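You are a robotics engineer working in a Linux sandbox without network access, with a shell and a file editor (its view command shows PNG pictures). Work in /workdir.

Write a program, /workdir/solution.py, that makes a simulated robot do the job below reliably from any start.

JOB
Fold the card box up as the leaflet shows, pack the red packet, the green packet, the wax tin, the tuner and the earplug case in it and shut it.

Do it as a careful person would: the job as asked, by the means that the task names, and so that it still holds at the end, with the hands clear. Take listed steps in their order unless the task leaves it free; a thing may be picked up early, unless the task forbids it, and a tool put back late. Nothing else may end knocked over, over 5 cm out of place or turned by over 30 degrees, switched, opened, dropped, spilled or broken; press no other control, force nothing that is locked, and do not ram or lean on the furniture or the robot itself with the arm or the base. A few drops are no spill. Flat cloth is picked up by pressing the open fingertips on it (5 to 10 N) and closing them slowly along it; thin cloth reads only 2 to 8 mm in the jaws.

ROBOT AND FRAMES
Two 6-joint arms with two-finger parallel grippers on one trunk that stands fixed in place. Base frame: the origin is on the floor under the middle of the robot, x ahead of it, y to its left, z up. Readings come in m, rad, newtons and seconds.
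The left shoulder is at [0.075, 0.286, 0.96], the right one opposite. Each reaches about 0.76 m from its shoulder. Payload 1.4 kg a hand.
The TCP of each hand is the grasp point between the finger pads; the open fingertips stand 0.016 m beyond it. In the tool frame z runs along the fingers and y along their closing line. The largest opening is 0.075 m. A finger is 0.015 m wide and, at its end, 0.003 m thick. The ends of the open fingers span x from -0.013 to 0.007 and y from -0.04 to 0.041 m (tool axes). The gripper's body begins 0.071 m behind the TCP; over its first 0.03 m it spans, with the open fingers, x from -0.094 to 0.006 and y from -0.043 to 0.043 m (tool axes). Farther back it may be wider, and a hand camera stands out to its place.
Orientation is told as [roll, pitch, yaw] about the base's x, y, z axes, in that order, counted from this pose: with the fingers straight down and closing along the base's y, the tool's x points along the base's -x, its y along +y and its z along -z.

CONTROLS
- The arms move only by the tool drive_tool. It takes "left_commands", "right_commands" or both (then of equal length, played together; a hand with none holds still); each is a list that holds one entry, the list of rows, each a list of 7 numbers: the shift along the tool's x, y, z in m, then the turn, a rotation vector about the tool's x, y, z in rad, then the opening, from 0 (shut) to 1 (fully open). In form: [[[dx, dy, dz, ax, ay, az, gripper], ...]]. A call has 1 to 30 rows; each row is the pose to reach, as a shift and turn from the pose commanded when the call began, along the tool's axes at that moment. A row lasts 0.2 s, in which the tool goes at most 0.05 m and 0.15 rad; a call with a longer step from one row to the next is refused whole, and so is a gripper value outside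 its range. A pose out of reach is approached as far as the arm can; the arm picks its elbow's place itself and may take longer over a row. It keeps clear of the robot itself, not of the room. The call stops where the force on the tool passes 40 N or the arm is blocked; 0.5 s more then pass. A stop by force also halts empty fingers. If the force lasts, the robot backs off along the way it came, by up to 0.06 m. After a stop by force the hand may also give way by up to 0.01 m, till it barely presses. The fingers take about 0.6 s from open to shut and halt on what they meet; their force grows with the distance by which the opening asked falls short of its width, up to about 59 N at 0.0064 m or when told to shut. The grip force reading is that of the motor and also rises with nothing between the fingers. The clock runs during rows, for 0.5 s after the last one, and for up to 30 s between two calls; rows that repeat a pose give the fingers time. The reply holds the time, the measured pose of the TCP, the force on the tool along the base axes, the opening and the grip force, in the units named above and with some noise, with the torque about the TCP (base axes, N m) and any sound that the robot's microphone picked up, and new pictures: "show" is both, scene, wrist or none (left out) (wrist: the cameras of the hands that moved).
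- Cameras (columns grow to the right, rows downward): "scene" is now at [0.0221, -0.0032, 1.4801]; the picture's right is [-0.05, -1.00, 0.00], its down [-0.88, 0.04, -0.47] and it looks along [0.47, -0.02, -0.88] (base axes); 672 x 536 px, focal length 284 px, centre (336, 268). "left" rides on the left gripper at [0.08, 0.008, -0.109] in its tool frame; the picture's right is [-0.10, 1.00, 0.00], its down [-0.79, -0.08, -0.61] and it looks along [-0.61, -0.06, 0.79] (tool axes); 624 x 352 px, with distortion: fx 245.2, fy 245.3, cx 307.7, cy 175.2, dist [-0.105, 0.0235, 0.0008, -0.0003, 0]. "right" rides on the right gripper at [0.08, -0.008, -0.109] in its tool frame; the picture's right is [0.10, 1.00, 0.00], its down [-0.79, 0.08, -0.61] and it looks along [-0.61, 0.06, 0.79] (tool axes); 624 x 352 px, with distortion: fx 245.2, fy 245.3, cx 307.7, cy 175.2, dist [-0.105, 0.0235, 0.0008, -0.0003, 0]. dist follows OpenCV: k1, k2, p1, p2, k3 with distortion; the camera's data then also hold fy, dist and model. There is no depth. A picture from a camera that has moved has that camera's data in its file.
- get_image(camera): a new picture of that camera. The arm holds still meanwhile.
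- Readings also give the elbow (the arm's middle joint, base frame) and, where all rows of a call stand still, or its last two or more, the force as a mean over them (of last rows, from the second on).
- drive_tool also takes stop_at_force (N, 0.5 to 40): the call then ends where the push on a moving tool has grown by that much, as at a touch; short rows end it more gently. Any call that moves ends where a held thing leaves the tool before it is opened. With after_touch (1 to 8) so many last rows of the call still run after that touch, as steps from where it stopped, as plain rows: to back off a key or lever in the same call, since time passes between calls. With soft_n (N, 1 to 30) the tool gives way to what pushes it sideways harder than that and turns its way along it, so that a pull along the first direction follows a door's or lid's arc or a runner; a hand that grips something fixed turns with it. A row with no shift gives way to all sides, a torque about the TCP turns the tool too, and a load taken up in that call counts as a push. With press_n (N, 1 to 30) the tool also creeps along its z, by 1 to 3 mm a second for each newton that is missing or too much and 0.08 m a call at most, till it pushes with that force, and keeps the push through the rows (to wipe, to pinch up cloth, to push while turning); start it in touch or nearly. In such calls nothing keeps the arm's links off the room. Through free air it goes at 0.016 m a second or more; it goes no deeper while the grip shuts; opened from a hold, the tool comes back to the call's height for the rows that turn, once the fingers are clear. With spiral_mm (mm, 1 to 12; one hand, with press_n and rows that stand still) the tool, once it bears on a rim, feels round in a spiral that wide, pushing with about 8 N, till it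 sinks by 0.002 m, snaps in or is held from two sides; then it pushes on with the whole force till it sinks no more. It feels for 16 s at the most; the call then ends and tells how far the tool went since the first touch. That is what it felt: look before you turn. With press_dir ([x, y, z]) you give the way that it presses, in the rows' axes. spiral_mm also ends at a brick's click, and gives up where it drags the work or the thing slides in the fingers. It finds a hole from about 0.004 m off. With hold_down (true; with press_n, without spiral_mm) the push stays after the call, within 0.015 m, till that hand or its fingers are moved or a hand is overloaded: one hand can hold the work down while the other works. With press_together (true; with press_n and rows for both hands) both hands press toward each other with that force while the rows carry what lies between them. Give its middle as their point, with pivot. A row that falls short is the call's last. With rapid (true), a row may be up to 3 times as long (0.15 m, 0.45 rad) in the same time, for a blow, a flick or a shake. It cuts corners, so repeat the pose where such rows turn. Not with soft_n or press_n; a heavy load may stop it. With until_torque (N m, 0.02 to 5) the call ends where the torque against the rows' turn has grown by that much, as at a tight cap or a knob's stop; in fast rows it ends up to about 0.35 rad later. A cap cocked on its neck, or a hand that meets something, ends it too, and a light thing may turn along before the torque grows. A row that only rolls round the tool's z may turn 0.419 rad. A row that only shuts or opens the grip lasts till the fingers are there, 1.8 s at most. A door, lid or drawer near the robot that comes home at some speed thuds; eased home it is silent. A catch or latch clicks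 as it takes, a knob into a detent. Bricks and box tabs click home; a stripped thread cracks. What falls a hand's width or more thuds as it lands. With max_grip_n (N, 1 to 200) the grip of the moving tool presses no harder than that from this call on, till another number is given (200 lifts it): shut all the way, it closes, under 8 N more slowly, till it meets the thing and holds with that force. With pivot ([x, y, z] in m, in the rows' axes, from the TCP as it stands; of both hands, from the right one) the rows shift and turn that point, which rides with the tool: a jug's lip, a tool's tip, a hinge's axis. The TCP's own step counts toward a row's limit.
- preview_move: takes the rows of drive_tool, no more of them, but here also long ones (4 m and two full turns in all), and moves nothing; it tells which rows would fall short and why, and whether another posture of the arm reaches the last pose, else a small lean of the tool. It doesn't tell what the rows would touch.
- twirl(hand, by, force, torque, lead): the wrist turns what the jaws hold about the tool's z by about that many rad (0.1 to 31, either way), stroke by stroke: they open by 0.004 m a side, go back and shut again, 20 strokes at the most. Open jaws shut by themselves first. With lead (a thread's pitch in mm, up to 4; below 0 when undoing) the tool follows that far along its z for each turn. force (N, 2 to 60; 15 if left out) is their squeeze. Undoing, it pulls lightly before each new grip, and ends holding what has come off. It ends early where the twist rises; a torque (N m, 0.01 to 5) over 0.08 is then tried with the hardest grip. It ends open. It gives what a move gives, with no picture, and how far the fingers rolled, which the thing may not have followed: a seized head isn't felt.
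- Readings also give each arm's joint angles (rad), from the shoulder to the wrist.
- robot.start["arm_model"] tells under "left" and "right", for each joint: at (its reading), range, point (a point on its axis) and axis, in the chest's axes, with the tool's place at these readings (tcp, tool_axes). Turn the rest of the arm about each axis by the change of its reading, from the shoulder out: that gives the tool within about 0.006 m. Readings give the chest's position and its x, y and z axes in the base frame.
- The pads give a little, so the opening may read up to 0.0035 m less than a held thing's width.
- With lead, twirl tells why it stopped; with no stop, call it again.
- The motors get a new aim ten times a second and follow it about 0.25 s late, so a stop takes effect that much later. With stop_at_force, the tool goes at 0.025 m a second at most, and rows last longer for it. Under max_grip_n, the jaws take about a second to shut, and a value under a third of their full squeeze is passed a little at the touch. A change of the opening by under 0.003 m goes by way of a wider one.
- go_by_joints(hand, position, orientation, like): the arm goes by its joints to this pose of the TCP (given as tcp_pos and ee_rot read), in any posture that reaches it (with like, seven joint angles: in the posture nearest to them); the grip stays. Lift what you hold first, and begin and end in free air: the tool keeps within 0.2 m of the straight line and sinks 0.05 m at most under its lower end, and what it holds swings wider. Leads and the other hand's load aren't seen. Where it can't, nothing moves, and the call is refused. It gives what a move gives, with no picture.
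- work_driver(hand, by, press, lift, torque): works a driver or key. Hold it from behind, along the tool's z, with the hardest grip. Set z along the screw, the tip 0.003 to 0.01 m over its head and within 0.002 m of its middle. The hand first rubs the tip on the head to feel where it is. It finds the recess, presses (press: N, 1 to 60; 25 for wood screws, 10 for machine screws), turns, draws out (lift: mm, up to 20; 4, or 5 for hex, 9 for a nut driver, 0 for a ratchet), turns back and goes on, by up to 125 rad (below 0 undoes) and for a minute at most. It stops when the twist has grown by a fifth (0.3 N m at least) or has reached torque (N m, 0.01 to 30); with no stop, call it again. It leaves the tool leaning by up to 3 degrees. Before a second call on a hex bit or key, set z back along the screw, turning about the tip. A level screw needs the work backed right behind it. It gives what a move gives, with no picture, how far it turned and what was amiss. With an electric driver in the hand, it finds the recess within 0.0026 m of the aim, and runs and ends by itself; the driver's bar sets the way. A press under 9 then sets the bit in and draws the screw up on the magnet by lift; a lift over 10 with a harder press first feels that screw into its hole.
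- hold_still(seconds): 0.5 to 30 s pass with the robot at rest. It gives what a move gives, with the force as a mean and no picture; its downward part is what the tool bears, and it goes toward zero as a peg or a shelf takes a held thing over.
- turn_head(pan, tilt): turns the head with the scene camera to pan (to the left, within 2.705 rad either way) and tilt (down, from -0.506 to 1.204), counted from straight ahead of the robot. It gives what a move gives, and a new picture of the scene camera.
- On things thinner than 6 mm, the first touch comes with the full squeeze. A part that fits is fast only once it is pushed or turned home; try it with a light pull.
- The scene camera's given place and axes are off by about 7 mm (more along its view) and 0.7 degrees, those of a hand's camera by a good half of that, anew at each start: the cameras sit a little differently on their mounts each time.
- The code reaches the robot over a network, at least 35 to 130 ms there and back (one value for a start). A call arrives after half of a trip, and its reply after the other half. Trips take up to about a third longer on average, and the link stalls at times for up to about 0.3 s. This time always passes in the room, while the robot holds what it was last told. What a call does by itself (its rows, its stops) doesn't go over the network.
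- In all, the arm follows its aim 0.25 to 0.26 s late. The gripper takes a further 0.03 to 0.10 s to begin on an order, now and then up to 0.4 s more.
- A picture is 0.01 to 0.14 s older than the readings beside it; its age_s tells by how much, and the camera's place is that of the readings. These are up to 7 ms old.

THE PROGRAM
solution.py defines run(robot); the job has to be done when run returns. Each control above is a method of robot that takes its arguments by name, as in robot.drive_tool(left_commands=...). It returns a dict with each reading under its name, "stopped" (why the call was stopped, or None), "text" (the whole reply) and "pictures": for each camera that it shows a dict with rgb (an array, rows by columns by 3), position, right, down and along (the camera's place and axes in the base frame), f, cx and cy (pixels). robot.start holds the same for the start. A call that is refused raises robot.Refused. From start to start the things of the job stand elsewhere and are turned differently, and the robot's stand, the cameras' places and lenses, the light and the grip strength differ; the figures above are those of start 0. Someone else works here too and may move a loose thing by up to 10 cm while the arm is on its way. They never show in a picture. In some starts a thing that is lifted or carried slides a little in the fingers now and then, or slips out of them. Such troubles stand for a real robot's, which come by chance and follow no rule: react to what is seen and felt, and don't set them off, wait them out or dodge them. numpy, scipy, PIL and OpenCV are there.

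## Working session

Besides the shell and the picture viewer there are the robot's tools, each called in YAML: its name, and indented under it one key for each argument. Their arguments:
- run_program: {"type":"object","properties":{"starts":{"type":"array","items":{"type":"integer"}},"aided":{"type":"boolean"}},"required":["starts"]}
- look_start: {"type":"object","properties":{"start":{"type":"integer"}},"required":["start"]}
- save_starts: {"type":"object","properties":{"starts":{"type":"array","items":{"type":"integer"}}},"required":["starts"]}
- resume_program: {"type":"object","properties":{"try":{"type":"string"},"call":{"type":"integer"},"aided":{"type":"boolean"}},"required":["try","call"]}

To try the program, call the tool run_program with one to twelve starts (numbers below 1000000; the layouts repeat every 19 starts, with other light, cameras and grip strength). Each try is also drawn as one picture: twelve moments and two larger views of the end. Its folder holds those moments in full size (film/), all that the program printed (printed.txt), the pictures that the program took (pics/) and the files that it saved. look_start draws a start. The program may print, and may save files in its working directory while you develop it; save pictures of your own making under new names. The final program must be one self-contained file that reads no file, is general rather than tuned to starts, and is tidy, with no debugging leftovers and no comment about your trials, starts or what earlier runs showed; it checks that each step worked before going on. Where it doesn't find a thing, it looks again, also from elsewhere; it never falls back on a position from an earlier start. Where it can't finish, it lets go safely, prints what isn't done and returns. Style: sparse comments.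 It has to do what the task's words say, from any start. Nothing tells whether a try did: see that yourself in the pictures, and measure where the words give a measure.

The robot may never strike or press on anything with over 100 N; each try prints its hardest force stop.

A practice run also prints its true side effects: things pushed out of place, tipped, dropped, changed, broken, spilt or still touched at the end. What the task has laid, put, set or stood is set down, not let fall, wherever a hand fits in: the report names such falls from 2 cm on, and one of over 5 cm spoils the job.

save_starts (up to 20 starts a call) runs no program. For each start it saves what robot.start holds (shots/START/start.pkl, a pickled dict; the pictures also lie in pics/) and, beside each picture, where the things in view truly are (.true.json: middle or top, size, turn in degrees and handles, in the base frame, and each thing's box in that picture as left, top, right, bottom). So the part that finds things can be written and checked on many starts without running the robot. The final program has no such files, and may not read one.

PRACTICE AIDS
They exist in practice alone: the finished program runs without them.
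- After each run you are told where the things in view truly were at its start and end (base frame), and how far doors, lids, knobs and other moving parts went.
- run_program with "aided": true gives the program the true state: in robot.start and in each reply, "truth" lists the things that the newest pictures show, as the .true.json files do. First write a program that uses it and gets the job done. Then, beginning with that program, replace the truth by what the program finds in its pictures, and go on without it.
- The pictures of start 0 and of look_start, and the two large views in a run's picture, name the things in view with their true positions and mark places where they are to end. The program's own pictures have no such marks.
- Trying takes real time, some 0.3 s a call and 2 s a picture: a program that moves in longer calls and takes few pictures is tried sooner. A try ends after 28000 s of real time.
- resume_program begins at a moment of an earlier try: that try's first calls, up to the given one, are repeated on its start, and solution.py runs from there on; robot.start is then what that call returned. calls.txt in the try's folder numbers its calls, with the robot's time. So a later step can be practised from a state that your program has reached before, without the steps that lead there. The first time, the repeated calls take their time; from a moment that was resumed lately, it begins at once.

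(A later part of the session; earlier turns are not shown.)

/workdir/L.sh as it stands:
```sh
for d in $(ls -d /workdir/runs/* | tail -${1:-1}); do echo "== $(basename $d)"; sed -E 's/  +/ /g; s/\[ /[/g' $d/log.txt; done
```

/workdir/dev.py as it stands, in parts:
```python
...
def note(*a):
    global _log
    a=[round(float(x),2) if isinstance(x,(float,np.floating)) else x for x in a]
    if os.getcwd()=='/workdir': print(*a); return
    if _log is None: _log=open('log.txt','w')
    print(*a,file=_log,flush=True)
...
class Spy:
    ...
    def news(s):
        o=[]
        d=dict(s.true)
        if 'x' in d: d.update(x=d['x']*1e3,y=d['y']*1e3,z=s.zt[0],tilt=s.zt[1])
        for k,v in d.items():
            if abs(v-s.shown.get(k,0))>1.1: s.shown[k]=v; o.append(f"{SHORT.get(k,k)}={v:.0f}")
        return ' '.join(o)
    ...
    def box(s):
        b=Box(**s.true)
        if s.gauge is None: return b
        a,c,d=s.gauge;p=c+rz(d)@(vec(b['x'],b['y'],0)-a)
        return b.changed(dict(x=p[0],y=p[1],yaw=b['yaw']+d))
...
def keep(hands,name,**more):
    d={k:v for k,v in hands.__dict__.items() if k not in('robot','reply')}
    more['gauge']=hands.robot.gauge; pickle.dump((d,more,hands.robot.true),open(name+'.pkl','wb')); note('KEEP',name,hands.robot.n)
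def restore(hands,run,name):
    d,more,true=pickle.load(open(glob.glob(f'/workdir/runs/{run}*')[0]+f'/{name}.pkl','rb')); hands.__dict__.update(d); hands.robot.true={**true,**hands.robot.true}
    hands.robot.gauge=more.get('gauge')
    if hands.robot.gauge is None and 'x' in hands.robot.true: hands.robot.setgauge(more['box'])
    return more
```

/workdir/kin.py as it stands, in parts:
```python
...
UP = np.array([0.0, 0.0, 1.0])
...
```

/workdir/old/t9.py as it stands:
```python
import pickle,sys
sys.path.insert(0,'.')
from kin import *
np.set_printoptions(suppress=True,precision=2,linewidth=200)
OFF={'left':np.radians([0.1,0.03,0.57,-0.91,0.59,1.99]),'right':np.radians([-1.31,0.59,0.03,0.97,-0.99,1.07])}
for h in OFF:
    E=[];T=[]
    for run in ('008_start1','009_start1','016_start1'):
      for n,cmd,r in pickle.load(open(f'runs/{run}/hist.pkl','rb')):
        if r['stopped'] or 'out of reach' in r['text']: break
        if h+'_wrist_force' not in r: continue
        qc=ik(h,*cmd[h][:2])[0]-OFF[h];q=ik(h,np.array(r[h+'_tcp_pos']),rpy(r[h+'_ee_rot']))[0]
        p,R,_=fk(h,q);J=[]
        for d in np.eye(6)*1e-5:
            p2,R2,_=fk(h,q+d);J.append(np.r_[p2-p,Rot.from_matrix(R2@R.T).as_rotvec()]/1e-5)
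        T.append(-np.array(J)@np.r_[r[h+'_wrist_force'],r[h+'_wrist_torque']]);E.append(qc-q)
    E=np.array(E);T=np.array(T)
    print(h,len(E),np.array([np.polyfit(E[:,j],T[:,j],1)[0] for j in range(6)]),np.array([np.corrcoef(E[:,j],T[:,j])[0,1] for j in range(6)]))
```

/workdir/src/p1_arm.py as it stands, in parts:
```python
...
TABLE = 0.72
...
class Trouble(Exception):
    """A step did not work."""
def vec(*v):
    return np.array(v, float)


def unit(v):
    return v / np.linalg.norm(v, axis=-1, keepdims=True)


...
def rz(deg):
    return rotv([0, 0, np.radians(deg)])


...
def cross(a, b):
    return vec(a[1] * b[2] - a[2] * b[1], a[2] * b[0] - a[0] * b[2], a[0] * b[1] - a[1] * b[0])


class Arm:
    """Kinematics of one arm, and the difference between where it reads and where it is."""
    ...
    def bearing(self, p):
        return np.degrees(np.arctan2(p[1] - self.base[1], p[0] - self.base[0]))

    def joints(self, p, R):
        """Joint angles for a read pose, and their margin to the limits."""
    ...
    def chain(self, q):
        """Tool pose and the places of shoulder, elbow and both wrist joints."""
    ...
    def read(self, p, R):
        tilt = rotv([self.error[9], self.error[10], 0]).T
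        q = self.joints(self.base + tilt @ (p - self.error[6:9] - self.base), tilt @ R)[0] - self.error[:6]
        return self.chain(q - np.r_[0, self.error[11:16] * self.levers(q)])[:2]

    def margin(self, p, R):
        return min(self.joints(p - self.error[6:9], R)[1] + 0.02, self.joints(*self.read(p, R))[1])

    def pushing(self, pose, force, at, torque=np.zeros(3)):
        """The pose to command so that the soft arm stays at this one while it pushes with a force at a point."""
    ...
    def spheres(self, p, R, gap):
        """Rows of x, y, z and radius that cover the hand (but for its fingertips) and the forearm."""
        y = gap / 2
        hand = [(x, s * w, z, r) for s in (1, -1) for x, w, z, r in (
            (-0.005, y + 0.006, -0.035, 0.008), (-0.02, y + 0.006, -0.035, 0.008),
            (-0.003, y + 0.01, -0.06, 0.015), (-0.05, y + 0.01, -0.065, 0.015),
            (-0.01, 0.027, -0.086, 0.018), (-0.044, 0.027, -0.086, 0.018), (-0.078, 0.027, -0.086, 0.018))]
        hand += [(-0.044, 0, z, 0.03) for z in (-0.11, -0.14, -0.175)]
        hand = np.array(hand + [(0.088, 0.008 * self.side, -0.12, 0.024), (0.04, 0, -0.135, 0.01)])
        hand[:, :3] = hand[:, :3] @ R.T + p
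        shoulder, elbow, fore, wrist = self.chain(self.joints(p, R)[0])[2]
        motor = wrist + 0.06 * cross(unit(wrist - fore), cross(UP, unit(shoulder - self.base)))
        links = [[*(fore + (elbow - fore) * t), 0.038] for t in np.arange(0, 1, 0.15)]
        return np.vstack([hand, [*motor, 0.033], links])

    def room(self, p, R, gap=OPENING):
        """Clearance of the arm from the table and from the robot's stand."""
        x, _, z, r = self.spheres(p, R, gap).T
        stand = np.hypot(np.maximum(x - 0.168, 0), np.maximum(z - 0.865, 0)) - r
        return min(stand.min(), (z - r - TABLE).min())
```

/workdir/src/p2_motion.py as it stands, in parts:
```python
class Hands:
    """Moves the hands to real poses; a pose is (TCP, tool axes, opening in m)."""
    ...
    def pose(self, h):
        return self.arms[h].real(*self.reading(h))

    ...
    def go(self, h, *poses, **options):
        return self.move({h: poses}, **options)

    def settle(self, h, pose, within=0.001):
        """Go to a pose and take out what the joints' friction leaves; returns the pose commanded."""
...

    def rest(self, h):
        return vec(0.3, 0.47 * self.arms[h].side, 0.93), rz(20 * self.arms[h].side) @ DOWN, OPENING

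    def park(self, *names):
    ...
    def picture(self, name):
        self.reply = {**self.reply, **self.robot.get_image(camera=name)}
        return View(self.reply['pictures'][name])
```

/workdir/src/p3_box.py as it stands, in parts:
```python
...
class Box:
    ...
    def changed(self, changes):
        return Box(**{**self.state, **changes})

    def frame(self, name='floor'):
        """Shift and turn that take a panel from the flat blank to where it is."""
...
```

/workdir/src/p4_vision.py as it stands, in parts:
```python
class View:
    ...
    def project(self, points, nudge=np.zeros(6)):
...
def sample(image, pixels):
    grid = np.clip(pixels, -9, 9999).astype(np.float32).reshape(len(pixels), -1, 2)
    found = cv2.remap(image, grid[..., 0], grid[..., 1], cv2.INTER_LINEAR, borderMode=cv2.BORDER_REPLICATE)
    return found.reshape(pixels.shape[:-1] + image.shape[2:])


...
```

View /workdir/view/m.png

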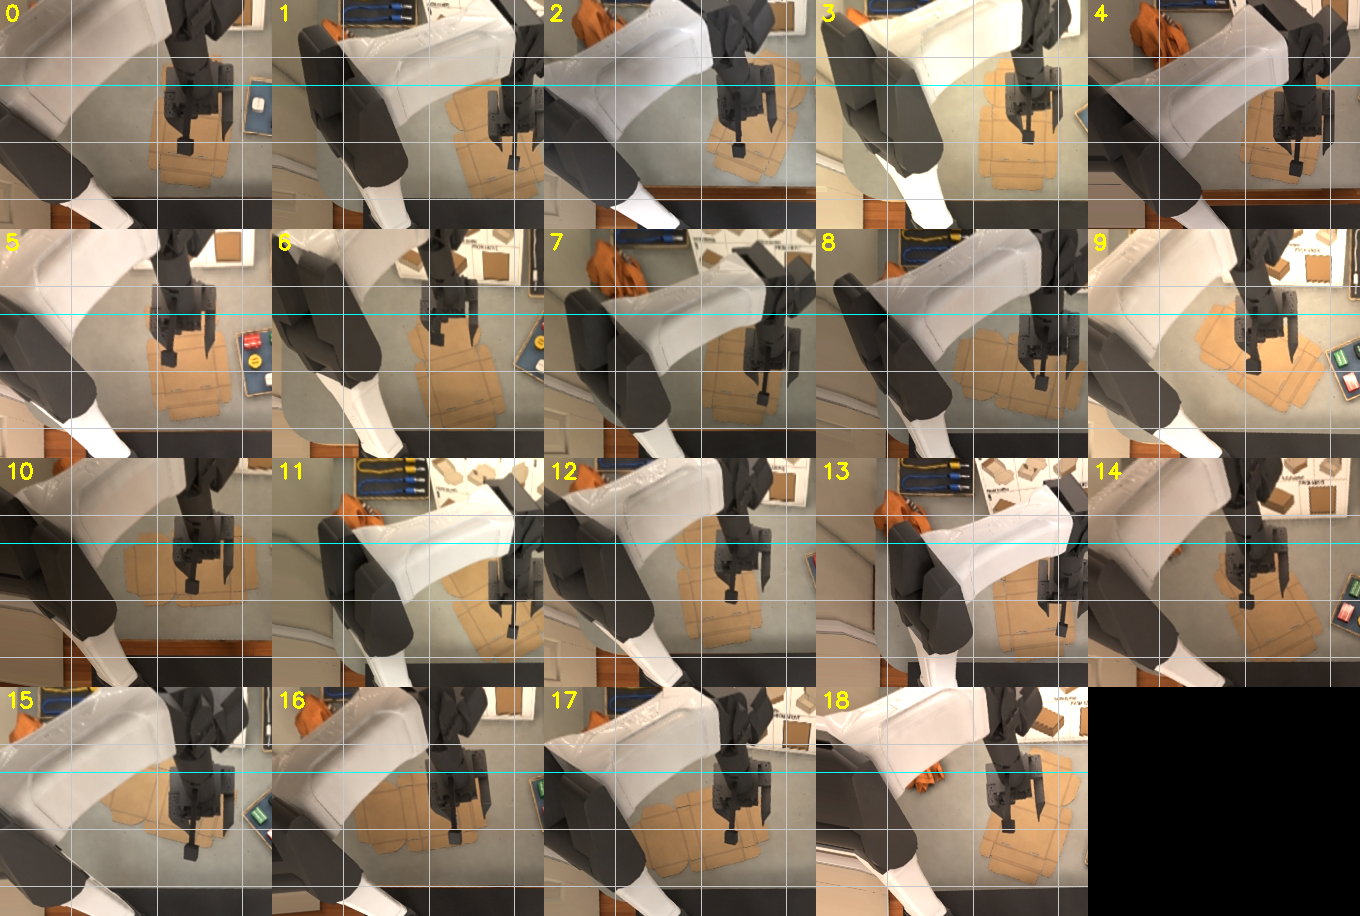

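```bash
cd /workdir
cat > src/p5_moves.py <<'EOF'


def tool_axes(fingers, closing):
    return np.c_[cross(closing, fingers), closing, fingers]


def tip_pose(tips, fingers, closing, gap):
    return tips - FINGERTIP * fingers, tool_axes(fingers, closing), gap


def raised(pose, by):
    return pose[0] + by * UP, pose[1], pose[2]


def opened(pose, gap):
    return pose[0], pose[1], gap


def swing(start, end, step=12):
    return np.linspace(start, end, int(abs(end - start) / step) + 2)


class Crease:
    """Poses of a hand at one spot of a crease whose parent panel lies on the table."""

    def __init__(self, arm, box, name, spot, length):
        p, R = box.frame(PANELS[name][0])
        self.arm, self.length = arm, length
        self.place, self.way = p + R @ vec(*spot, 0) / 1000, R @ PANELS[name][2]
        self.flip = np.sign(cross(UP, self.way) @ (arm.base - self.place))

    def ray(self, angle):
        return np.cos(np.radians(angle)) * self.way + np.sin(np.radians(angle)) * UP

    def hand(self, tips, angle, gap):
        return tip_pose(tips, -self.ray(angle), self.flip * self.ray(angle - 90), gap)

    def pinch(self, angle, press, spare=0.0):
        """One fingertip presses just inside the crease, the other is at the flap's edge."""
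        sink = 0.00015 * press * UP
        inner = self.place - (0.002 + spare) * self.way + CARD / 2 * UP - sink
        outer = self.place + (self.length + spare) * self.ray(angle) + CARD / 2 * self.ray(angle - 90) - 0.67 * sink
        tilt = np.degrees(np.arcsin(unit(outer - inner)[2]))
        return self.arm.pushing(self.hand((inner + outer) / 2, 90 + tilt, np.linalg.norm(outer - inner)), -press * UP, inner)

    def grip(self, angle, radius, gap=0.0):
        """The pads on both faces of the flap."""
        return self.hand(self.place + radius * self.ray(angle), angle, gap)


def lift_flap(hands, crease, to=55):
    h = crease.arm.name
    above = crease.pinch(0, 0, 0.005)
    hands.go(h, raised(above, 0.1), raised(above, 0.008))
    hands.settle(h, raised(above, 0.005))
    hands.go(h, crease.pinch(0, 4, 0.005), crease.pinch(0, 4), crease.pinch(0, 4), crease.pinch(0, 21), speed=0.04)
    hands.go(h, opened(crease.pinch(0, 21), 0.02), max_grip_n=12, wait=3)
    for angle in swing(10, to):
        hands.go(h, opened(crease.pinch(angle, min(21, 29 - angle / 4)), 0.02), turn=0.3)
        if hands.gap(h) < crease.length - 0.008:
            break
    note('lift', angle, hands.gap(h) * 1e3, hands.robot.news())
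    hands.go(h, crease.pinch(angle - 5, 0, 0.007), raised(crease.pinch(angle / 2, 0, 0.007), 0.07))


def take_flap(hands, crease, rest):
    """Get the pads on both faces of a raised flap; returns its angle and the fingertips' radius."""
    h, angle = crease.arm.name, max(rest, 36)
    edge = crease.place + crease.length * crease.ray(rest)
    overlap = min(crease.length - 0.014, 0.028, (edge[2] - TABLE - 0.008) / np.sin(np.radians(angle)))
    mouth = edge + crease.ray(angle + 90) * (0.008 if rest < 36 else 0)
    hands.go(h, crease.hand(mouth + 0.03 * crease.ray(angle) + 0.05 * UP, angle, 0.026),
             crease.hand(mouth + 0.015 * crease.ray(angle), angle, 0.026))
    hands.go(h, crease.hand(mouth - overlap * crease.ray(angle), angle, 0.026), speed=0.08)
    hands.go(h, crease.grip(angle, crease.length - overlap), speed=0.02, max_grip_n=200, wait=3)
    return angle, crease.length - overlap


def bend_flap(hands, crease, start, radius, to, strokes):
    angles = [*swing(start, to)] + [*swing(to, 85), *swing(85, to)] * (strokes - 1)
    hands.go(crease.arm.name, *[crease.grip(a, radius) for a in angles], wait=2)
    note('bent', hands.robot.news())
    hands.go(crease.arm.name, *[crease.grip(a, radius) for a in swing(to, 85)])


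def let_go(hands, h, gap=0.025):
    p, R, _ = hands.aim(h)
    hands.go(h, (p, R, gap), (p, R, gap), (p, R, gap), (p - 0.04 * R[:, 2], R, gap), (p - 0.04 * R[:, 2] + 0.04 * UP, R, gap))


def carry(hands, h, box, *places):
    """Slide the gripped box through places given as x, y and yaw."""
    p, R, gap = hands.aim(h)
    path, last = [], vec(box['x'], box['y'], box['yaw'])
    for place in places:
        for x, y, yaw in np.linspace(last, place, len(swing(last[2], place[2])))[1:]:
            turn = rz(yaw - box['yaw'])
            path.append((vec(x, y, TABLE) + turn @ (p - box.at(0, 0, 0)), turn @ R, gap))
        last = place
    hands.go(h, *path, speed=0.12, turn=0.5)


def station(arm, spot, bearing, radius, yaw):
    """The box's place that has a spot of it at a bearing and radius from an arm, turned by yaw from that bearing."""
    centre = arm.base + rz(bearing) @ vec(radius, 0, 0) - rz(bearing + yaw) @ vec(*spot, 0) / 1000
    return vec(centre[0], centre[1], bearing + yaw)


def swing_ear(hands, box, side, end, to=112):
    """One fingertip pins the flat wall while the other swings the ear in."""
    arm, pin = hands.arms['left'], box.at(36 * side, 110 * end, 3)

    def compass(x, y, press, flip):
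        foot = pin - 0.0001 * press * UP
        span = box.at(x * side, y * end, 3) - pin
        span += 0.14 * np.linalg.norm(span) * UP
        closing = unit(span)
        fingers = unit(closing * closing[2] - UP)
        return arm.pushing(tip_pose(foot + span / 2, fingers, flip * closing, np.linalg.norm(span)), -press * UP, foot)
    arc = [(91.5 - 38 * np.sin(a), 68.5 + 38 * np.cos(a)) for a in np.radians(swing(0, to))]
    flip = max((1, -1), key=lambda f: min(arm.margin(*compass(*at, 0, f)[:2]) for at in arc))
    note('ear', side, end, 'flip', flip)
    hands.go('left', raised(compass(110, 105, 0, flip), 0.1), raised(compass(110, 105, 0, flip), 0.01))
    hands.go('left', compass(110, 105, 16, flip), *[compass(*at, 16, flip) for at in arc], speed=0.05, turn=0.5, wait=2)
    note('swung', hands.robot.news())
    back = arc[::-1][:len(arc) - 2]
    hands.go('left', *[compass(*at, 16, flip) for at in back], compass(*back[-1], 0, flip),
             raised(compass(*back[-1], 0, flip), 0.1), speed=0.1)
EOF
cat > exp.py <<'EOF'
from dev import *
def main(robot):
    H=Hands(robot); box=restore(H,'021_start6','cal')['box']
    h='left';arm=H.arms[h]
    for name,s in (('left side',-1),('right side',1)):
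        C=Crease(arm,robot.box(),name,(91.5*s,20),.045)
        lift_flap(H,C); box=robot.box(); note(robot.news())
        C=Crease(arm,box,name,(91.5*s,20),.045)
        a,r=take_flap(H,C,box[name]); note('took',r*1e3,H.gap(h)*1e3,robot.news())
        bend_flap(H,C,a,r,146,2 if s<0 else 4)
        if s<0: carry(H,h,robot.box(),station(arm,(91.5,20),-22,.33,-90))
        else: carry(H,h,robot.box(),vec(.34,.2,-50),vec(.36,.3,0))
        let_go(H,h);note(robot.news())
    H.picture('scene');keep(H,'sides')
    for s,e in ((1,-1),(-1,-1),(1,1),(-1,1)):
        swing_ear(H,robot.box(),s,e);note(robot.news())
    H.park(h);H.picture('scene');keep(H,'ears')
EOF
```

```text
(no output)
```

resume_program:
  try: "021_start6"
  call: 44
  aided: true

```text
start 6: the program ran to its end; ended at 143 s after 32 calls; force stops 0; side effects: none; picture: runs/036_start6/film.png
truly, at the start (base frame, m): card box middle [0.347, 0.179, 0.721], turned -74.0 degrees; red packet middle [0.553, -0.138, 0.734], turned -120.0 degrees; card box inside top [0.349, 0.179, 0.723], turned -74.0 degrees; green packet middle [0.509, -0.216, 0.734], turned -120.0 degrees; wax tin middle [0.494, -0.102, 0.734], turned -120.0 degrees; tuner middle [0.449, -0.18, 0.734], turned -120.0 degrees; earplug case middle [0.412, -0.108, 0.734], turned -120.0 degrees; card box right side middle [0.379, 0.069, 0.721], turned to 0.0 degrees (shut 90.0, open 0.0); card box back wall middle [0.438, 0.205, 0.721], turned to -0.0 degrees (shut 90.0, open 0.0); card box right back ear middle [0.469, 0.095, 0.721], turned to 0.0 degrees (shut 90.0, open 0.0); card box front wall middle [0.257, 0.152, 0.721], turned to -0.0 degrees (shut 90.0, open 0.0); card box right front ear middle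 [0.286, 0.042, 0.721], turned to -0.0 degrees (shut 90.0, open 0.0); card box wall top middle [0.232, 0.145, 0.721], turned to -0.0 degrees (shut 90.0, open 0.0); card box left side middle [0.316, 0.288, 0.721], turned to 0.0 degrees (shut 90.0, open 0.0); card box inner wall middle [0.207, 0.138, 0.721], turned to 0.0 degrees (shut 90.0, open 0.0); card box lid middle [0.523, 0.229, 0.721], turned to 0.0 degrees (shut 90.0, open 0.0)
truly, at the end (base frame, m): card box middle [0.381, 0.246, 0.721], turned -110.0 degrees; red packet middle [0.553, -0.138, 0.734], turned -120.0 degrees; card box inside top [0.382, 0.245, 0.723], turned -110.0 degrees; green packet middle [0.509, -0.216, 0.734], turned -120.0 degrees; wax tin middle [0.494, -0.102, 0.734], turned -120.0 degrees; tuner middle [0.449, -0.18, 0.734], turned -120.0 degrees; earplug case middle [0.412, -0.108, 0.734], turned -120.0 degrees; card box right side middle [0.343, 0.14, 0.73], turned to 23.0 degrees (shut 90.0, open 0.0); card box right back ear middle [0.431, 0.109, 0.73], turned to 0.3 degrees (shut 90.0, open 0.0); card box right front ear middle [0.252, 0.173, 0.73], turned to 0.3 degrees (shut 90.0, open 0.0); card box back wall middle [0.469, 0.214, 0.722], turned to 0.0 degrees (shut 90.0, open 0.0); card box front wall middle [0.292, 0.278, 0.722], turned to 0.2 degrees (shut 90.0, open 0.0); card box right lid wing middle [0.521, 0.085, 0.722], turned to 0.3 degrees (shut 90.0, open 0.0); card box wall top middle [0.267, 0.286, 0.722], turned to -0.0 degrees (shut 90.0, open 0.0); card box inner wall middle [0.243, 0.295, 0.722], turned to -0.0 degrees (shut 90.0, open 0.0); card box left side middle [0.414, 0.338, 0.743], turned to 73.0 degrees (shut 90.0, open 0.0)
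truly, parts that move: card box right side turns from 90 (shut) to 0 (open) degrees: 0 at the start, 0 to 53.8 on the way, 23 at the end; card box back wall turns from 90 (shut) to 0 (open) degrees: -0 at the start, -0.3 to 0.2 on the way, 0 at the end; card box right back ear turns from 90 (shut) to 0 (open) degrees: 0 at the start, 0 to 0.3 on the way, 0.3 at the end; card box front wall turns from 90 (shut) to 0 (open) degrees: -0 at the start, -0 to 0.3 on the way, 0.2 at the end; card box right front ear turns from 90 (shut) to 0 (open) degrees: -0 at the start, -0 to 0.3 on the way, 0.3 at the end; card box wall top turns from 90 (shut) to 0 (open) degrees: -0 at the start, -0 to -0 on the way, -0 at the end; card box left side turns from 90 (shut) to 0 (open) degrees: 0 at the start, 0 to 136.9 on the way, 73 at the end; card box inner wall turns from 90 (shut) to 0 (open) degrees: 0 at the start, 0 to 0 on the way, -0 at the end
```

```bash
cd /workdir && sh L.sh
```

```text
== 036_start6
lift 43.75 32.7 x=347 y=180 yaw=-74 ls=12
y=178
took 40.53 2.4 y=172 ls=22 z=2
bent x=344 y=174 ls=137 lbe=-3 lfe=-3 z=0
x=380 y=245 yaw=-110 ls=73 lbe=-1 lfe=-1
lift 55.0 40.4 rs=54
rs=23
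ERR ['main:9', 'take_flap:72', 'go:76', 'move:48'] Trouble('the left hand cannot reach')
```

```bash
cd /workdir && cat > t9.py <<'EOF'
from dev import *
arm=Arm('left')
for r in np.arange(.24,.43,.02):
    row=[]
    for d in range(66,115,6):
        c=vec(.06+r,.3,0)-rz(d)@vec(.0915,0,0); box=Box(c[0],c[1],d)
        C=Crease(arm,box,'right side',(91.5,0),.045)
        e=C.place+.045*C.ray(22)+.008*C.ray(126)
        P=[C.hand(e+.015*C.ray(36),36,.026),C.pinch(0,21),C.pinch(55,15),raised(C.pinch(0,0),.1),C.grip(90,.017),C.grip(152,.017)]
        m=[min(arm.margin(p,R),arm.room(p,R,g)*10 if i in(1,3,4) else 9) for i,(p,R,g) in enumerate(P)]
        row.append(f'{min(m):5.2f}/{np.argmin(m)}')
    print(f'{r:.2f}',*row)
EOF
python3 t9.py
```

```text
0.24  0.11/0  0.18/0  0.23/1  0.21/1  0.16/1  0.12/1  0.09/1  0.07/1  0.05/1
0.26  0.05/0  0.13/0  0.20/1  0.21/1  0.21/1  0.21/1  0.20/5  0.11/5  0.03/5
0.28 -0.02/0  0.07/0  0.16/0  0.18/1  0.18/1  0.18/1  0.14/5  0.04/5 -0.05/5
0.30 -0.11/0 -0.01/0  0.10/0  0.14/1  0.14/1  0.14/1  0.08/5 -0.04/5 -0.14/5
0.32 -0.23/0 -0.10/0  0.03/0  0.10/1  0.10/1  0.10/1 -0.00/5 -0.13/5 -0.27/5
0.34 -0.47/0 -0.23/0 -0.06/0  0.06/1  0.07/1  0.06/5 -0.10/5 -0.27/5 -0.50/5
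0.36 -0.46/0 -0.42/0 -0.19/0  0.01/0  0.02/1 -0.03/5 -0.24/5 -0.46/5 -0.50/5
0.38 -0.67/0 -0.42/0 -0.37/0 -0.12/0 -0.02/1 -0.17/5 -0.40/5 -0.46/5 -0.67/5
0.40 -0.98/0 -0.71/0 -0.43/0 -0.30/0 -0.07/1 -0.32/5 -0.47/5 -0.74/5 -0.99/5
0.42 -1.31/0 -1.03/0 -0.73/0 -0.40/0 -0.22/5 -0.46/5 -0.77/5 -1.05/5 -2.93/2
```

```bash
cd /workdir && python3 - <<'EOF'
import re
s=open('src/p5_moves.py').read()
s=s.replace('''    def hand(self, tips, angle, gap):
        return tip_pose(tips, -self.ray(angle), self.flip * self.ray(angle - 90), gap)
''','''    def hand(self, tips, angle, gap, slant=None):
        slant = np.radians(self.slant if slant is None else slant)
        back = np.cos(slant) * self.ray(angle) + np.sin(slant) * self.flip * cross(UP, self.way)
        return tip_pose(tips, -back, self.flip * self.ray(angle - 90), gap)
''')
s=s.replace('''(arm.base - self.place))
''','''(arm.base - self.place))
        self.slant = max(range(0, 31, 5), key=lambda slant: min(
            0.15, *(arm.margin(*self.hand(self.place + r * self.ray(a), a, 0, slant)[:2]) for a, r in ((36, 0.06), (150, 0.02)))))
''')
s=s.replace("90 + tilt, np.linalg.norm(outer - inner))","90 + tilt, np.linalg.norm(outer - inner), 0)")
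s=s.replace("crease.hand(mouth + 0.03 * crease.ray(angle) + 0.05 * UP, angle, 0.026)","crease.hand(mouth + 0.02 * crease.ray(angle) + 0.03 * UP, max(angle, 50), 0.026)")
open('src/p5_moves.py','w').write(s)
EOF
cat > exp.py <<'EOF'
from dev import *
def fold(H,name,spot,L,to,n):
    robot=H.robot;h='left';arm=H.arms[h]
    C=Crease(arm,robot.box(),name,spot,L)
    lift_flap(H,C); 
    for k in range(3):
        box=robot.box(); note(robot.news())
        C=Crease(arm,box,name,spot,L)
        a,r=take_flap(H,C,box[name]); note('took',C.slant,r*1e3,H.gap(h)*1e3,robot.news())
        if L-r>.018: break
        bend_flap(H,C,a,r,90,1);let_go(H,h)
    bend_flap(H,C,a,r,to,n)
def main(robot):
    H=Hands(robot); box=restore(H,'021_start6','cal')['box']
    h='left';arm=H.arms[h]
    for name,s in (('left side',-1),('right side',1)):
        fold(H,name,(91.5*s,20),.045,146,2 if s<0 else 5)
        if s<0: carry(H,h,robot.box(),station(arm,(91.5,20),-22,.31,-90))
        else: carry(H,h,robot.box(),vec(.34,.2,-50),vec(.36,.3,0))
        let_go(H,h);note(robot.news())
    H.picture('scene');keep(H,'sides')
    for s,e in ((1,-1),(-1,-1),(1,1),(-1,1)):
        swing_ear(H,robot.box(),s,e);note(robot.news())
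    H.park(h);H.picture('scene');keep(H,'ears')
EOF
```

```text
(no output)
```

resume_program:
  try: "021_start6"
  call: 44
  aided: true

```text
start 6: the program ran to its end; ended at 263 s after 62 calls; force stops 0; side effects: none; picture: runs/037_start6/film.png
truly, at the start (base frame, m): card box middle [0.347, 0.179, 0.721], turned -74.0 degrees; red packet middle [0.553, -0.138, 0.734], turned -120.0 degrees; card box inside top [0.349, 0.179, 0.723], turned -74.0 degrees; green packet middle [0.509, -0.216, 0.734], turned -120.0 degrees; wax tin middle [0.494, -0.102, 0.734], turned -120.0 degrees; tuner middle [0.449, -0.18, 0.734], turned -120.0 degrees; earplug case middle [0.412, -0.108, 0.734], turned -120.0 degrees; card box right side middle [0.379, 0.069, 0.721], turned to 0.0 degrees (shut 90.0, open 0.0); card box back wall middle [0.438, 0.205, 0.721], turned to -0.0 degrees (shut 90.0, open 0.0); card box right back ear middle [0.469, 0.095, 0.721], turned to 0.0 degrees (shut 90.0, open 0.0); card box front wall middle [0.257, 0.152, 0.721], turned to -0.0 degrees (shut 90.0, open 0.0); card box right front ear middle [0.286, 0.042, 0.721], turned to -0.0 degrees (shut 90.0, open 0.0); card box wall top middle [0.232, 0.145, 0.721], turned to -0.0 degrees (shut 90.0, open 0.0); card box left side middle [0.316, 0.288, 0.721], turned to 0.0 degrees (shut 90.0, open 0.0); card box inner wall middle [0.207, 0.138, 0.721], turned to 0.0 degrees (shut 90.0, open 0.0); card box lid middle [0.523, 0.229, 0.721], turned to 0.0 degrees (shut 90.0, open 0.0)
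truly, at the end (base frame, m): card box middle [0.428, 0.271, 0.722], turned -4.0 degrees; red packet middle [0.553, -0.138, 0.734], turned -120.0 degrees; card box inside top [0.428, 0.272, 0.723], turned -4.0 degrees; green packet middle [0.509, -0.216, 0.734], turned -120.0 degrees; wax tin middle [0.494, -0.102, 0.734], turned -120.0 degrees; tuner middle [0.449, -0.18, 0.734], turned -120.0 degrees; earplug case middle [0.412, -0.108, 0.734], turned -120.0 degrees; card box left back ear middle [0.337, 0.37, 0.743], turned to -1.9 degrees (shut 90.0, open 0.0); card box left lid wing middle [0.337, 0.463, 0.722], turned to 0.9 degrees (shut 90.0, open 0.0); card box lid middle [0.44, 0.454, 0.722], turned to 0.1 degrees (shut 90.0, open 0.0); card box left side middle [0.332, 0.277, 0.744], turned to 77.4 degrees (shut 90.0, open 0.0); card box back wall middle [0.434, 0.365, 0.722], turned to -0.2 degrees (shut 90.0, open 0.0); card box lid flap middle [0.445, 0.538, 0.721], turned to 0.0 degrees (shut 90.0, open 0.0); card box right back ear middle [0.511, 0.347, 0.749], turned to 58.5 degrees (shut 90.0, open 0.0); card box right lid wing middle [0.544, 0.45, 0.722], turned to 1.2 degrees (shut 90.0, open 0.0); card box left front ear middle [0.325, 0.18, 0.743], turned to -1.3 degrees (shut 90.0, open 0.0)
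truly, parts that move: card box right side turns from 90 (shut) to 0 (open) degrees: 0 at the start, 0 to 141.6 on the way, 73.2 at the end; card box back wall turns from 90 (shut) to 0 (open) degrees: -0 at the start, -0.7 to 0.8 on the way, -0.2 at the end; card box right back ear turns from 90 (shut) to 0 (open) degrees: 0 at the start, -8.8 to 114.8 on the way, 58.5 at the end; card box front wall turns from 90 (shut) to 0 (open) degrees: -0 at the start, -0.4 to 0.6 on the way, 0 at the end; card box right front ear turns from 90 (shut) to 0 (open) degrees: -0 at the start, -8.7 to 113.4 on the way, 58.1 at the end; card box wall top turns from 90 (shut) to 0 (open) degrees: -0 at the start, -0 to 1.1 on the way, 1.1 at the end; card box left side turns from 90 (shut) to 0 (open) degrees: 0 at the start, 0 to 141.7 on the way, 77.4 at the end; card box inner wall turns from 90 (shut) to 0 (open) degrees: 0 at the start, 0 to 0.3 on the way, 0.3 at the end
```

```bash
cd /workdir && sh L.sh
```

```text
== 037_start6
lift 55.0 21.6 x=347 y=180 yaw=-74 ls=16
x=345 y=177
took 5 34.44 2.0 y=172 ls=32
bent y=170 ls=86
x=349 y=159 ls=44
took 10 17.0 2.0 ls=42
bent x=351 y=157 ls=142 lbe=-9 lfe=-9 z=4 tilt=2
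x=362 y=257 yaw=-111 ls=77 lbe=-1 lfe=-1 z=-0 tilt=0
lift 55.0 40.7 rs=54
rs=23
took 0 26.14 2.5 x=365 y=259 rs=34 z=2
bent x=361 y=256 rs=142 rbe=-9 rfe=-9 z=4 tilt=2
x=357 y=281 yaw=0 rs=77 rbe=-1 rfe=-1 z=-0 tilt=0
KEEP sides 48
ear 1 -1 flip 1
swung rs=80 rfe=113
x=359 y=283 rs=78 rfe=58
ear -1 -1 flip 1
swung x=379 y=270 yaw=-10 ls=128
x=394 y=268 ls=77 lfe=2
ear 1 1 flip -1
swung x=396 rs=79 rbe=115
y=265 rs=73 rbe=59
ear -1 1 flip -1
swung x=406 y=269 yaw=-4 ls=132 lbe=-3 lfe=-1
x=428 y=271 ls=77
KEEP ears 62
```

```bash
cd /workdir; cat > exp.py <<'EOF'
from dev import *
def main(robot):
    H=Hands(robot); restore(H,'037_start6','sides')
    h='left';arm=H.arms[h];ims=[]
    p=vec(.27,.02,1.14); eye=vec(.022,0,1.48); n=unit(eye-p)
    f=unit(cross(n,vec(1,.8,0))); f*=-np.sign(f[1])
    for k,c in enumerate((n,cross(n,f))):
        R=max((tool_axes(f,s*c) for s in(1,-1)),key=lambda R:arm.margin(p,R)); note(arm.margin(p,R))
        if k==0: H.go(h,(vec(.35,.15,.98),H.aim(h)[1],.075))
        H.go(h,(p,R,.0 if k==0 else .05),wait=3); v=H.picture('scene'); q,R=H.pose(h)
        a,b=np.meshgrid(np.arange(-.12,.13,.0005),np.arange(-.2,.04,.0005))
        pts=q+a[...,None]*R[:,k]+b[...,None]*R[:,2]
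        im=np.ascontiguousarray((sample(v.rgb,v.project(pts))*1.8).clip(0,255).astype(np.uint8))
        im[::40,::3]=255; im[::3,::40]=255; im[400,:]=(255,0,0); im[:,240]=(255,0,0); ims.append(im)
    cv2.imwrite('/workdir/view/m.png',np.hstack(ims)[...,::-1])
EOF
```

```text
(no output)
```

resume_program:
  try: "037_start6"
  call: 92
  aided: true

```text
start 6: the program ran to its end; ended at 208 s after 5 calls; force stops 0; side effects: none; picture: runs/038_start6/film.png
truly, at the start (base frame, m): card box middle [0.347, 0.179, 0.721], turned -74.0 degrees; red packet middle [0.553, -0.138, 0.734], turned -120.0 degrees; card box inside top [0.349, 0.179, 0.723], turned -74.0 degrees; green packet middle [0.509, -0.216, 0.734], turned -120.0 degrees; wax tin middle [0.494, -0.102, 0.734], turned -120.0 degrees; tuner middle [0.449, -0.18, 0.734], turned -120.0 degrees; earplug case middle [0.412, -0.108, 0.734], turned -120.0 degrees; card box right side middle [0.379, 0.069, 0.721], turned to 0.0 degrees (shut 90.0, open 0.0); card box back wall middle [0.438, 0.205, 0.721], turned to -0.0 degrees (shut 90.0, open 0.0); card box right back ear middle [0.469, 0.095, 0.721], turned to 0.0 degrees (shut 90.0, open 0.0); card box front wall middle [0.257, 0.152, 0.721], turned to -0.0 degrees (shut 90.0, open 0.0); card box right front ear middle [0.286, 0.042, 0.721], turned to -0.0 degrees (shut 90.0, open 0.0); card box wall top middle [0.232, 0.145, 0.721], turned to -0.0 degrees (shut 90.0, open 0.0); card box left side middle [0.316, 0.288, 0.721], turned to 0.0 degrees (shut 90.0, open 0.0); card box inner wall middle [0.207, 0.138, 0.721], turned to 0.0 degrees (shut 90.0, open 0.0); card box lid middle [0.523, 0.229, 0.721], turned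 to 0.0 degrees (shut 90.0, open 0.0)
truly, at the end (base frame, m): card box middle [0.357, 0.281, 0.721], turned 0.0 degrees; red packet middle [0.553, -0.138, 0.734], turned -120.0 degrees; card box inside top [0.357, 0.283, 0.723], turned 0.0 degrees; green packet middle [0.509, -0.216, 0.734], turned -120.0 degrees; wax tin middle [0.494, -0.102, 0.734], turned -120.0 degrees; tuner middle [0.449, -0.18, 0.734], turned -120.0 degrees; earplug case middle [0.412, -0.108, 0.734], turned -120.0 degrees; goods tray middle [0.471, -0.141, 0.726], turned -120.0 degrees; card box left front ear middle [0.26, 0.184, 0.743], turned to -1.0 degrees (shut 90.0, open 0.0); card box inner wall middle [0.357, 0.135, 0.722], turned to -0.0 degrees (shut 90.0, open 0.0)
truly, parts that move: card box right side turns from 90 (shut) to 0 (open) degrees: 0 at the start, 0 to 141.6 on the way, 77.4 at the end; card box back wall turns from 90 (shut) to 0 (open) degrees: -0 at the start, -0.7 to 0.8 on the way, 0 at the end; card box right back ear turns from 90 (shut) to 0 (open) degrees: 0 at the start, -8.8 to 0.5 on the way, -1 at the end; card box front wall turns from 90 (shut) to 0 (open) degrees: -0 at the start, -0.4 to 0.6 on the way, 0.4 at the end; card box right front ear turns from 90 (shut) to 0 (open) degrees: -0 at the start, -8.7 to 0.2 on the way, -1 at the end; card box wall top turns from 90 (shut) to 0 (open) degrees: -0 at the start, -0 to -0 on the way, -0 at the end; card box left side turns from 90 (shut) to 0 (open) degrees: 0 at the start, 0 to 141.7 on the way, 76.7 at the end; card box inner wall turns from 90 (shut) to 0 (open) degrees: 0 at the start, 0 to 0 on the way, -0 at the end
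```

```bash
cd /workdir && sh L.sh
```

```text
== 038_start6
0.27
0.33
```

View /workdir/view/m.png

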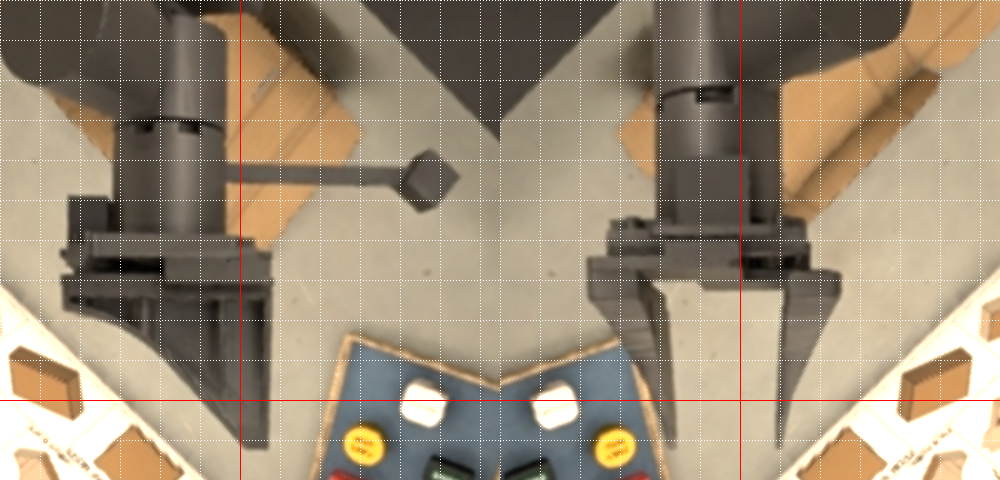

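```bash
cd /workdir; python3 - <<'EOF'
s=open('src/p1_arm.py').read()
s=s.replace('''            (-0.005, y + 0.006, -0.035, 0.008), (-0.02, y + 0.006, -0.035, 0.008),
            (-0.003, y + 0.01, -0.06, 0.015), (-0.05, y + 0.01, -0.065, 0.015),
''','''            (-0.002, y + 0.007, -0.035, 0.008), (-0.045, y + 0.007, -0.035, 0.008),
            (-0.008, y + 0.014, -0.06, 0.015), (-0.08, y + 0.01, -0.065, 0.015),
''')
open('src/p1_arm.py','w').write(s)
s=open('src/p2_motion.py').read()
s=s.replace('''    def rest(self, h):''','''    def follow(self, h, poses, lead=np.zeros(6)):
        """Work through poses against a load, leading the soft joints by what they trail; returns that lead."""
        arm = self.arms[h]
        for p, R, gap in poses:
            q = arm.joints(p, R)[0]
            if self.go(h, (*arm.chain(q + lead)[:2], gap), speed=0.08):
                raise Trouble('the card resists too hard')
            lead = lead + 0.9 * (q - arm.joints(*self.pose(h))[0])
        return lead

    def rest(self, h):''')
open('src/p2_motion.py','w').write(s)
s=open('src/p5_moves.py').read()
a=s.index('def carry(');b=s.index('def station(')
s=s[:a]+'''def carried(pose, box, places):
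    """The poses of a hand that slides the box through places given as x, y and yaw."""
    p, R, gap = pose
    path, last = [], vec(box['x'], box['y'], box['yaw'])
    for place in places:
        for x, y, yaw in np.linspace(last, place, len(swing(last[2], place[2])))[1:]:
            turn = rz(yaw - box['yaw'])
            path.append((vec(x, y, TABLE) + turn @ (p - box.at(0, 0, 0)), turn @ R, gap))
        last = place
    return path


def slide_box(hands, box, *places):
    """Take the box by a standing side and slide it."""
    arm, grips = hands.arms['left'], []
    for name, s in (('left side', -1), ('right side', 1)):
        if box[name] > 55:
            for y in (-15, 15):
                crease = Crease(arm, box, name, (91.5 * s, y), 0.045)
                crease.flip = np.sign(y) * s
                grips.append(crease.hand(crease.place + 0.02 * crease.ray(box[name]), box[name], 0, 0))
    grip = max(grips, key=lambda g: min(arm.margin(p, R) for p, R, _ in [g] + carried(g, box, places)))
    hands.go('left', opened(backed(grip, 0.08), 0.03), opened(backed(grip, 0.04), 0.03), opened(grip, 0.03))
    hands.go('left', grip, max_grip_n=200, wait=3)
    hands.go('left', *carried(grip, box, places), speed=0.12, turn=0.5)
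    let_go(hands, 'left')


'''+s[b:]
s=s.replace('''def opened(''','''def backed(pose, by):
    return pose[0] - by * pose[1][:, 2], pose[1], pose[2]


def opened(''')
s=s.replace("swing(to, 85)])","swing(to, 0.58 * to - 4)])")
s=s.replace('''    flip = max((1, -1), key=lambda f: min(arm.margin(*compass(*at, 0, f)[:2]) for at in arc))
    note('ear', side, end, 'flip', flip)
''','').replace(', press, flip)',', press)').replace(', 0, flip)',', 0)').replace(', 16, flip)',', 16)').replace('fingers, flip * closing, np','fingers, -side * end * closing, np')
s+='''

def on_inner_wall(crease, front, rolled, reach, off=0.0):
    """A point of the inner wall, given the front wall's angle and that of both creases at its top."""
    total = front + 2 * rolled
    return (crease.place + 0.045 * crease.ray(front) + 0.007 * crease.ray(front + rolled)
            + reach * crease.ray(total) + off * crease.ray(total - 90))
'''
open('src/p5_moves.py','w').write(s)
EOF
cat > t9.py <<'EOF'
from dev import *
arm=Arm('right')
for x,y in((.31,.14),(.31,.16),(.33,.15),(.35,.15)):
  for yaw in (-30,-15,0,15):
    box=Box(x,y,yaw);C=Crease(arm,box,'front',(-15,-71.5),.045);row=[]
    for sl in (10,20,30):
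        m=[]
        for f,t,l,F in ((20,20,50,0),(85,55,67,20),(90,70,76,16),(90,90,90,3)):
            I=on_inner_wall(C,f,t,.026)
            m.append(arm.margin(*arm.pushing(C.hand(I+.015*C.ray(l-90),l,.03,sl),-F*UP,I)[:2]))
        row.append(np.round(m,2)*100)
    print(x,y,yaw,C.flip,*row)
EOF
python3 t9.py
```

```text
0.31 0.14 -30 1.0 [37. 60. 58. 56.] [37. 52. 50. 48.] [36. 43. 42. 40.]
0.31 0.14 -15 -1.0 [43. 83. 81. 79.] [36. 77. 75. 72.] [33. 70. 68. 66.]
0.31 0.14 0 -1.0 [ 65. 108. 110.  87.] [ 50.  94. 107. 102.] [ 39.  84. 100. 102.]
0.31 0.14 15 -1.0 [ 93. 115. 105.  87.] [ 78. 103. 116. 110.] [ 61.  87.  99. 118.]
0.31 0.16 -30 1.0 [44. 62. 60. 58.] [44. 55. 53. 51.] [40. 46. 45. 43.]
0.31 0.16 -15 -1.0 [49. 81. 79. 76.] [43. 74. 73. 70.] [40. 68. 66. 64.]
0.31 0.16 0 -1.0 [ 70. 111. 106.  81.] [ 56. 103. 105.  96.] [ 45.  93. 101.  99.]
0.31 0.16 15 -1.0 [ 95. 111. 101.  81.] [ 83. 111. 120. 105.] [ 66.  95. 107. 117.]
0.33 0.15 -30 1.0 [44. 57. 55. 53.] [44. 49. 47. 45.] [32. 40. 39. 37.]
0.33 0.15 -15 -1.0 [52. 86. 84. 78.] [44. 79. 78. 75.] [40. 74. 72. 69.]
0.33 0.15 0 -1.0 [ 75. 116. 105.  81.] [ 60. 104. 110.  97.] [ 48.  93. 106. 105.]
0.33 0.15 15 -1.0 [ 93. 109.  99.  81.] [ 89. 114. 120. 105.] [ 71.  96. 108. 119.]
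0.35 0.15 -30 -1.0 [48. 58. 56. 54.] [46. 50. 49. 47.] [35. 42. 40. 38.]
0.35 0.15 -15 -1.0 [58. 89. 88. 74.] [50. 83. 82. 80.] [45. 78. 77. 74.]
0.35 0.15 0 -1.0 [ 83. 114. 101.  77.] [ 67. 110. 113.  95.] [ 55.  98. 110. 110.]
0.35 0.15 15 -1.0 [ 92. 104.  95.  76.] [ 97. 121. 116. 103.] [ 79. 103. 114. 121.]
```

```bash
cd /workdir && cat > exp.py <<'EOF'
from dev import *
def main(robot):
    H=Hands(robot); restore(H,'037_start6','sides')
    h='left';arm=H.arms[h]
    slide_box(H,robot.box(),vec(.35,.19,10));note(robot.news())
    for s,e in ((1,-1),(-1,-1)):
        swing_ear(H,robot.box(),s,e,120);note(robot.news())
    slide_box(H,robot.box(),station(arm,(-25,-116.5),0,.28,0));note(robot.news())
    keep(H,'ears')
    C=Crease(arm,robot.box(),'top',(-22,-117.5),.0485)
    lift_flap(H,C,50)
    for k in range(3):
        box=robot.box();note(robot.news())
        C=Crease(arm,box.changed({'front':0}),'front',(-22,-71.5),.045)
        f,t=box['front'],(box['top']+box['inner'])/2
        T=Crease(arm,box,'front',(-22,-71.5),.0425);T.place=on_inner_wall(C,f,t,0)
        a,r=take_flap(H,T,f+2*t);note('took',r*1e3,H.gap(h)*1e3,robot.news())
        to=150 if r<.025 else 90
        G=lambda a: C.hand(on_inner_wall(C,a/3,a/3,r),a,0)
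        H.go(h,*[G(x) for x in swing(a,to)],wait=2);note('curl',robot.news())
        H.go(h,*[G(x) for x in swing(to,.58*to-16)]);let_go(H,h)
        if to>90: break
    note(robot.news())
    slide_box(H,robot.box(),vec(.35,.17,10));note(robot.news())
    H.park(h);H.picture('scene');keep(H,'curled')
EOF
```

```text
(no output)
```

resume_program:
  try: "037_start6"
  call: 92
  aided: true

```text
start 6: the program ran to its end; ended at 197 s after 0 calls; force stops 0; side effects: none; picture: runs/039_start6/film.png
truly, at the start (base frame, m): card box middle [0.347, 0.179, 0.721], turned -74.0 degrees; red packet middle [0.553, -0.138, 0.734], turned -120.0 degrees; card box inside top [0.349, 0.179, 0.723], turned -74.0 degrees; green packet middle [0.509, -0.216, 0.734], turned -120.0 degrees; wax tin middle [0.494, -0.102, 0.734], turned -120.0 degrees; tuner middle [0.449, -0.18, 0.734], turned -120.0 degrees; earplug case middle [0.412, -0.108, 0.734], turned -120.0 degrees; card box right side middle [0.379, 0.069, 0.721], turned to 0.0 degrees (shut 90.0, open 0.0); card box back wall middle [0.438, 0.205, 0.721], turned to -0.0 degrees (shut 90.0, open 0.0); card box right back ear middle [0.469, 0.095, 0.721], turned to 0.0 degrees (shut 90.0, open 0.0); card box front wall middle [0.257, 0.152, 0.721], turned to -0.0 degrees (shut 90.0, open 0.0); card box right front ear middle [0.286, 0.042, 0.721], turned to -0.0 degrees (shut 90.0, open 0.0); card box wall top middle [0.232, 0.145, 0.721], turned to -0.0 degrees (shut 90.0, open 0.0); card box left side middle [0.316, 0.288, 0.721], turned to 0.0 degrees (shut 90.0, open 0.0); card box inner wall middle [0.207, 0.138, 0.721], turned to 0.0 degrees (shut 90.0, open 0.0); card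 box lid middle [0.523, 0.229, 0.721], turned to 0.0 degrees (shut 90.0, open 0.0)
truly, at the end (base frame, m): card box middle [0.357, 0.281, 0.721], turned 0.0 degrees; red packet middle [0.553, -0.138, 0.734], turned -120.0 degrees; card box inside top [0.357, 0.283, 0.723], turned 0.0 degrees; green packet middle [0.509, -0.216, 0.734], turned -120.0 degrees; wax tin middle [0.494, -0.102, 0.734], turned -120.0 degrees; tuner middle [0.449, -0.18, 0.734], turned -120.0 degrees; earplug case middle [0.412, -0.108, 0.734], turned -120.0 degrees; card box right side middle [0.454, 0.281, 0.744], turned to 77.4 degrees (shut 90.0, open 0.0); card box right back ear middle [0.454, 0.375, 0.743], turned to -1.0 degrees (shut 90.0, open 0.0); card box right front ear middle [0.454, 0.184, 0.743], turned to -1.0 degrees (shut 90.0, open 0.0); card box back wall middle [0.357, 0.375, 0.721], turned to 0.0 degrees (shut 90.0, open 0.0); card box front wall middle [0.357, 0.187, 0.722], turned to 0.4 degrees (shut 90.0, open 0.0); card box right lid wing middle [0.461, 0.467, 0.722], turned to 1.1 degrees (shut 90.0, open 0.0); card box wall top middle [0.357, 0.161, 0.722], turned to -0.0 degrees (shut 90.0, open 0.0); card box left side middle [0.26, 0.281, 0.744], turned to 76.7 degrees (shut 90.0, open 0.0); card box lid middle [0.357, 0.464, 0.722], turned to 0.0 degrees (shut 90.0, open 0.0)
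truly, parts that move: card box right side turns from 90 (shut) to 0 (open) degrees: 0 at the start, 0 to 77.4 on the way, 77.4 at the end; card box back wall turns from 90 (shut) to 0 (open) degrees: -0 at the start, -0 to -0 on the way, 0 at the end; card box right back ear turns from 90 (shut) to 0 (open) degrees: 0 at the start, -1 to 0 on the way, -1 at the end; card box front wall turns from 90 (shut) to 0 (open) degrees: -0 at the start, -0 to 0.4 on the way, 0.4 at the end; card box right front ear turns from 90 (shut) to 0 (open) degrees: -0 at the start, -1 to -0 on the way, -1 at the end; card box wall top turns from 90 (shut) to 0 (open) degrees: -0 at the start, -0 to -0 on the way, -0 at the end; card box left side turns from 90 (shut) to 0 (open) degrees: 0 at the start, 0 to 76.7 on the way, 76.7 at the end; card box inner wall turns from 90 (shut) to 0 (open) degrees: 0 at the start, 0 to 0 on the way, 0 at the end
```

```bash
cd /workdir && sh L.sh
```

```text
== 039_start6
ERR ['main:5', 'slide_box:121', 'go:76', 'move:48'] Trouble('the left hand cannot reach')
```

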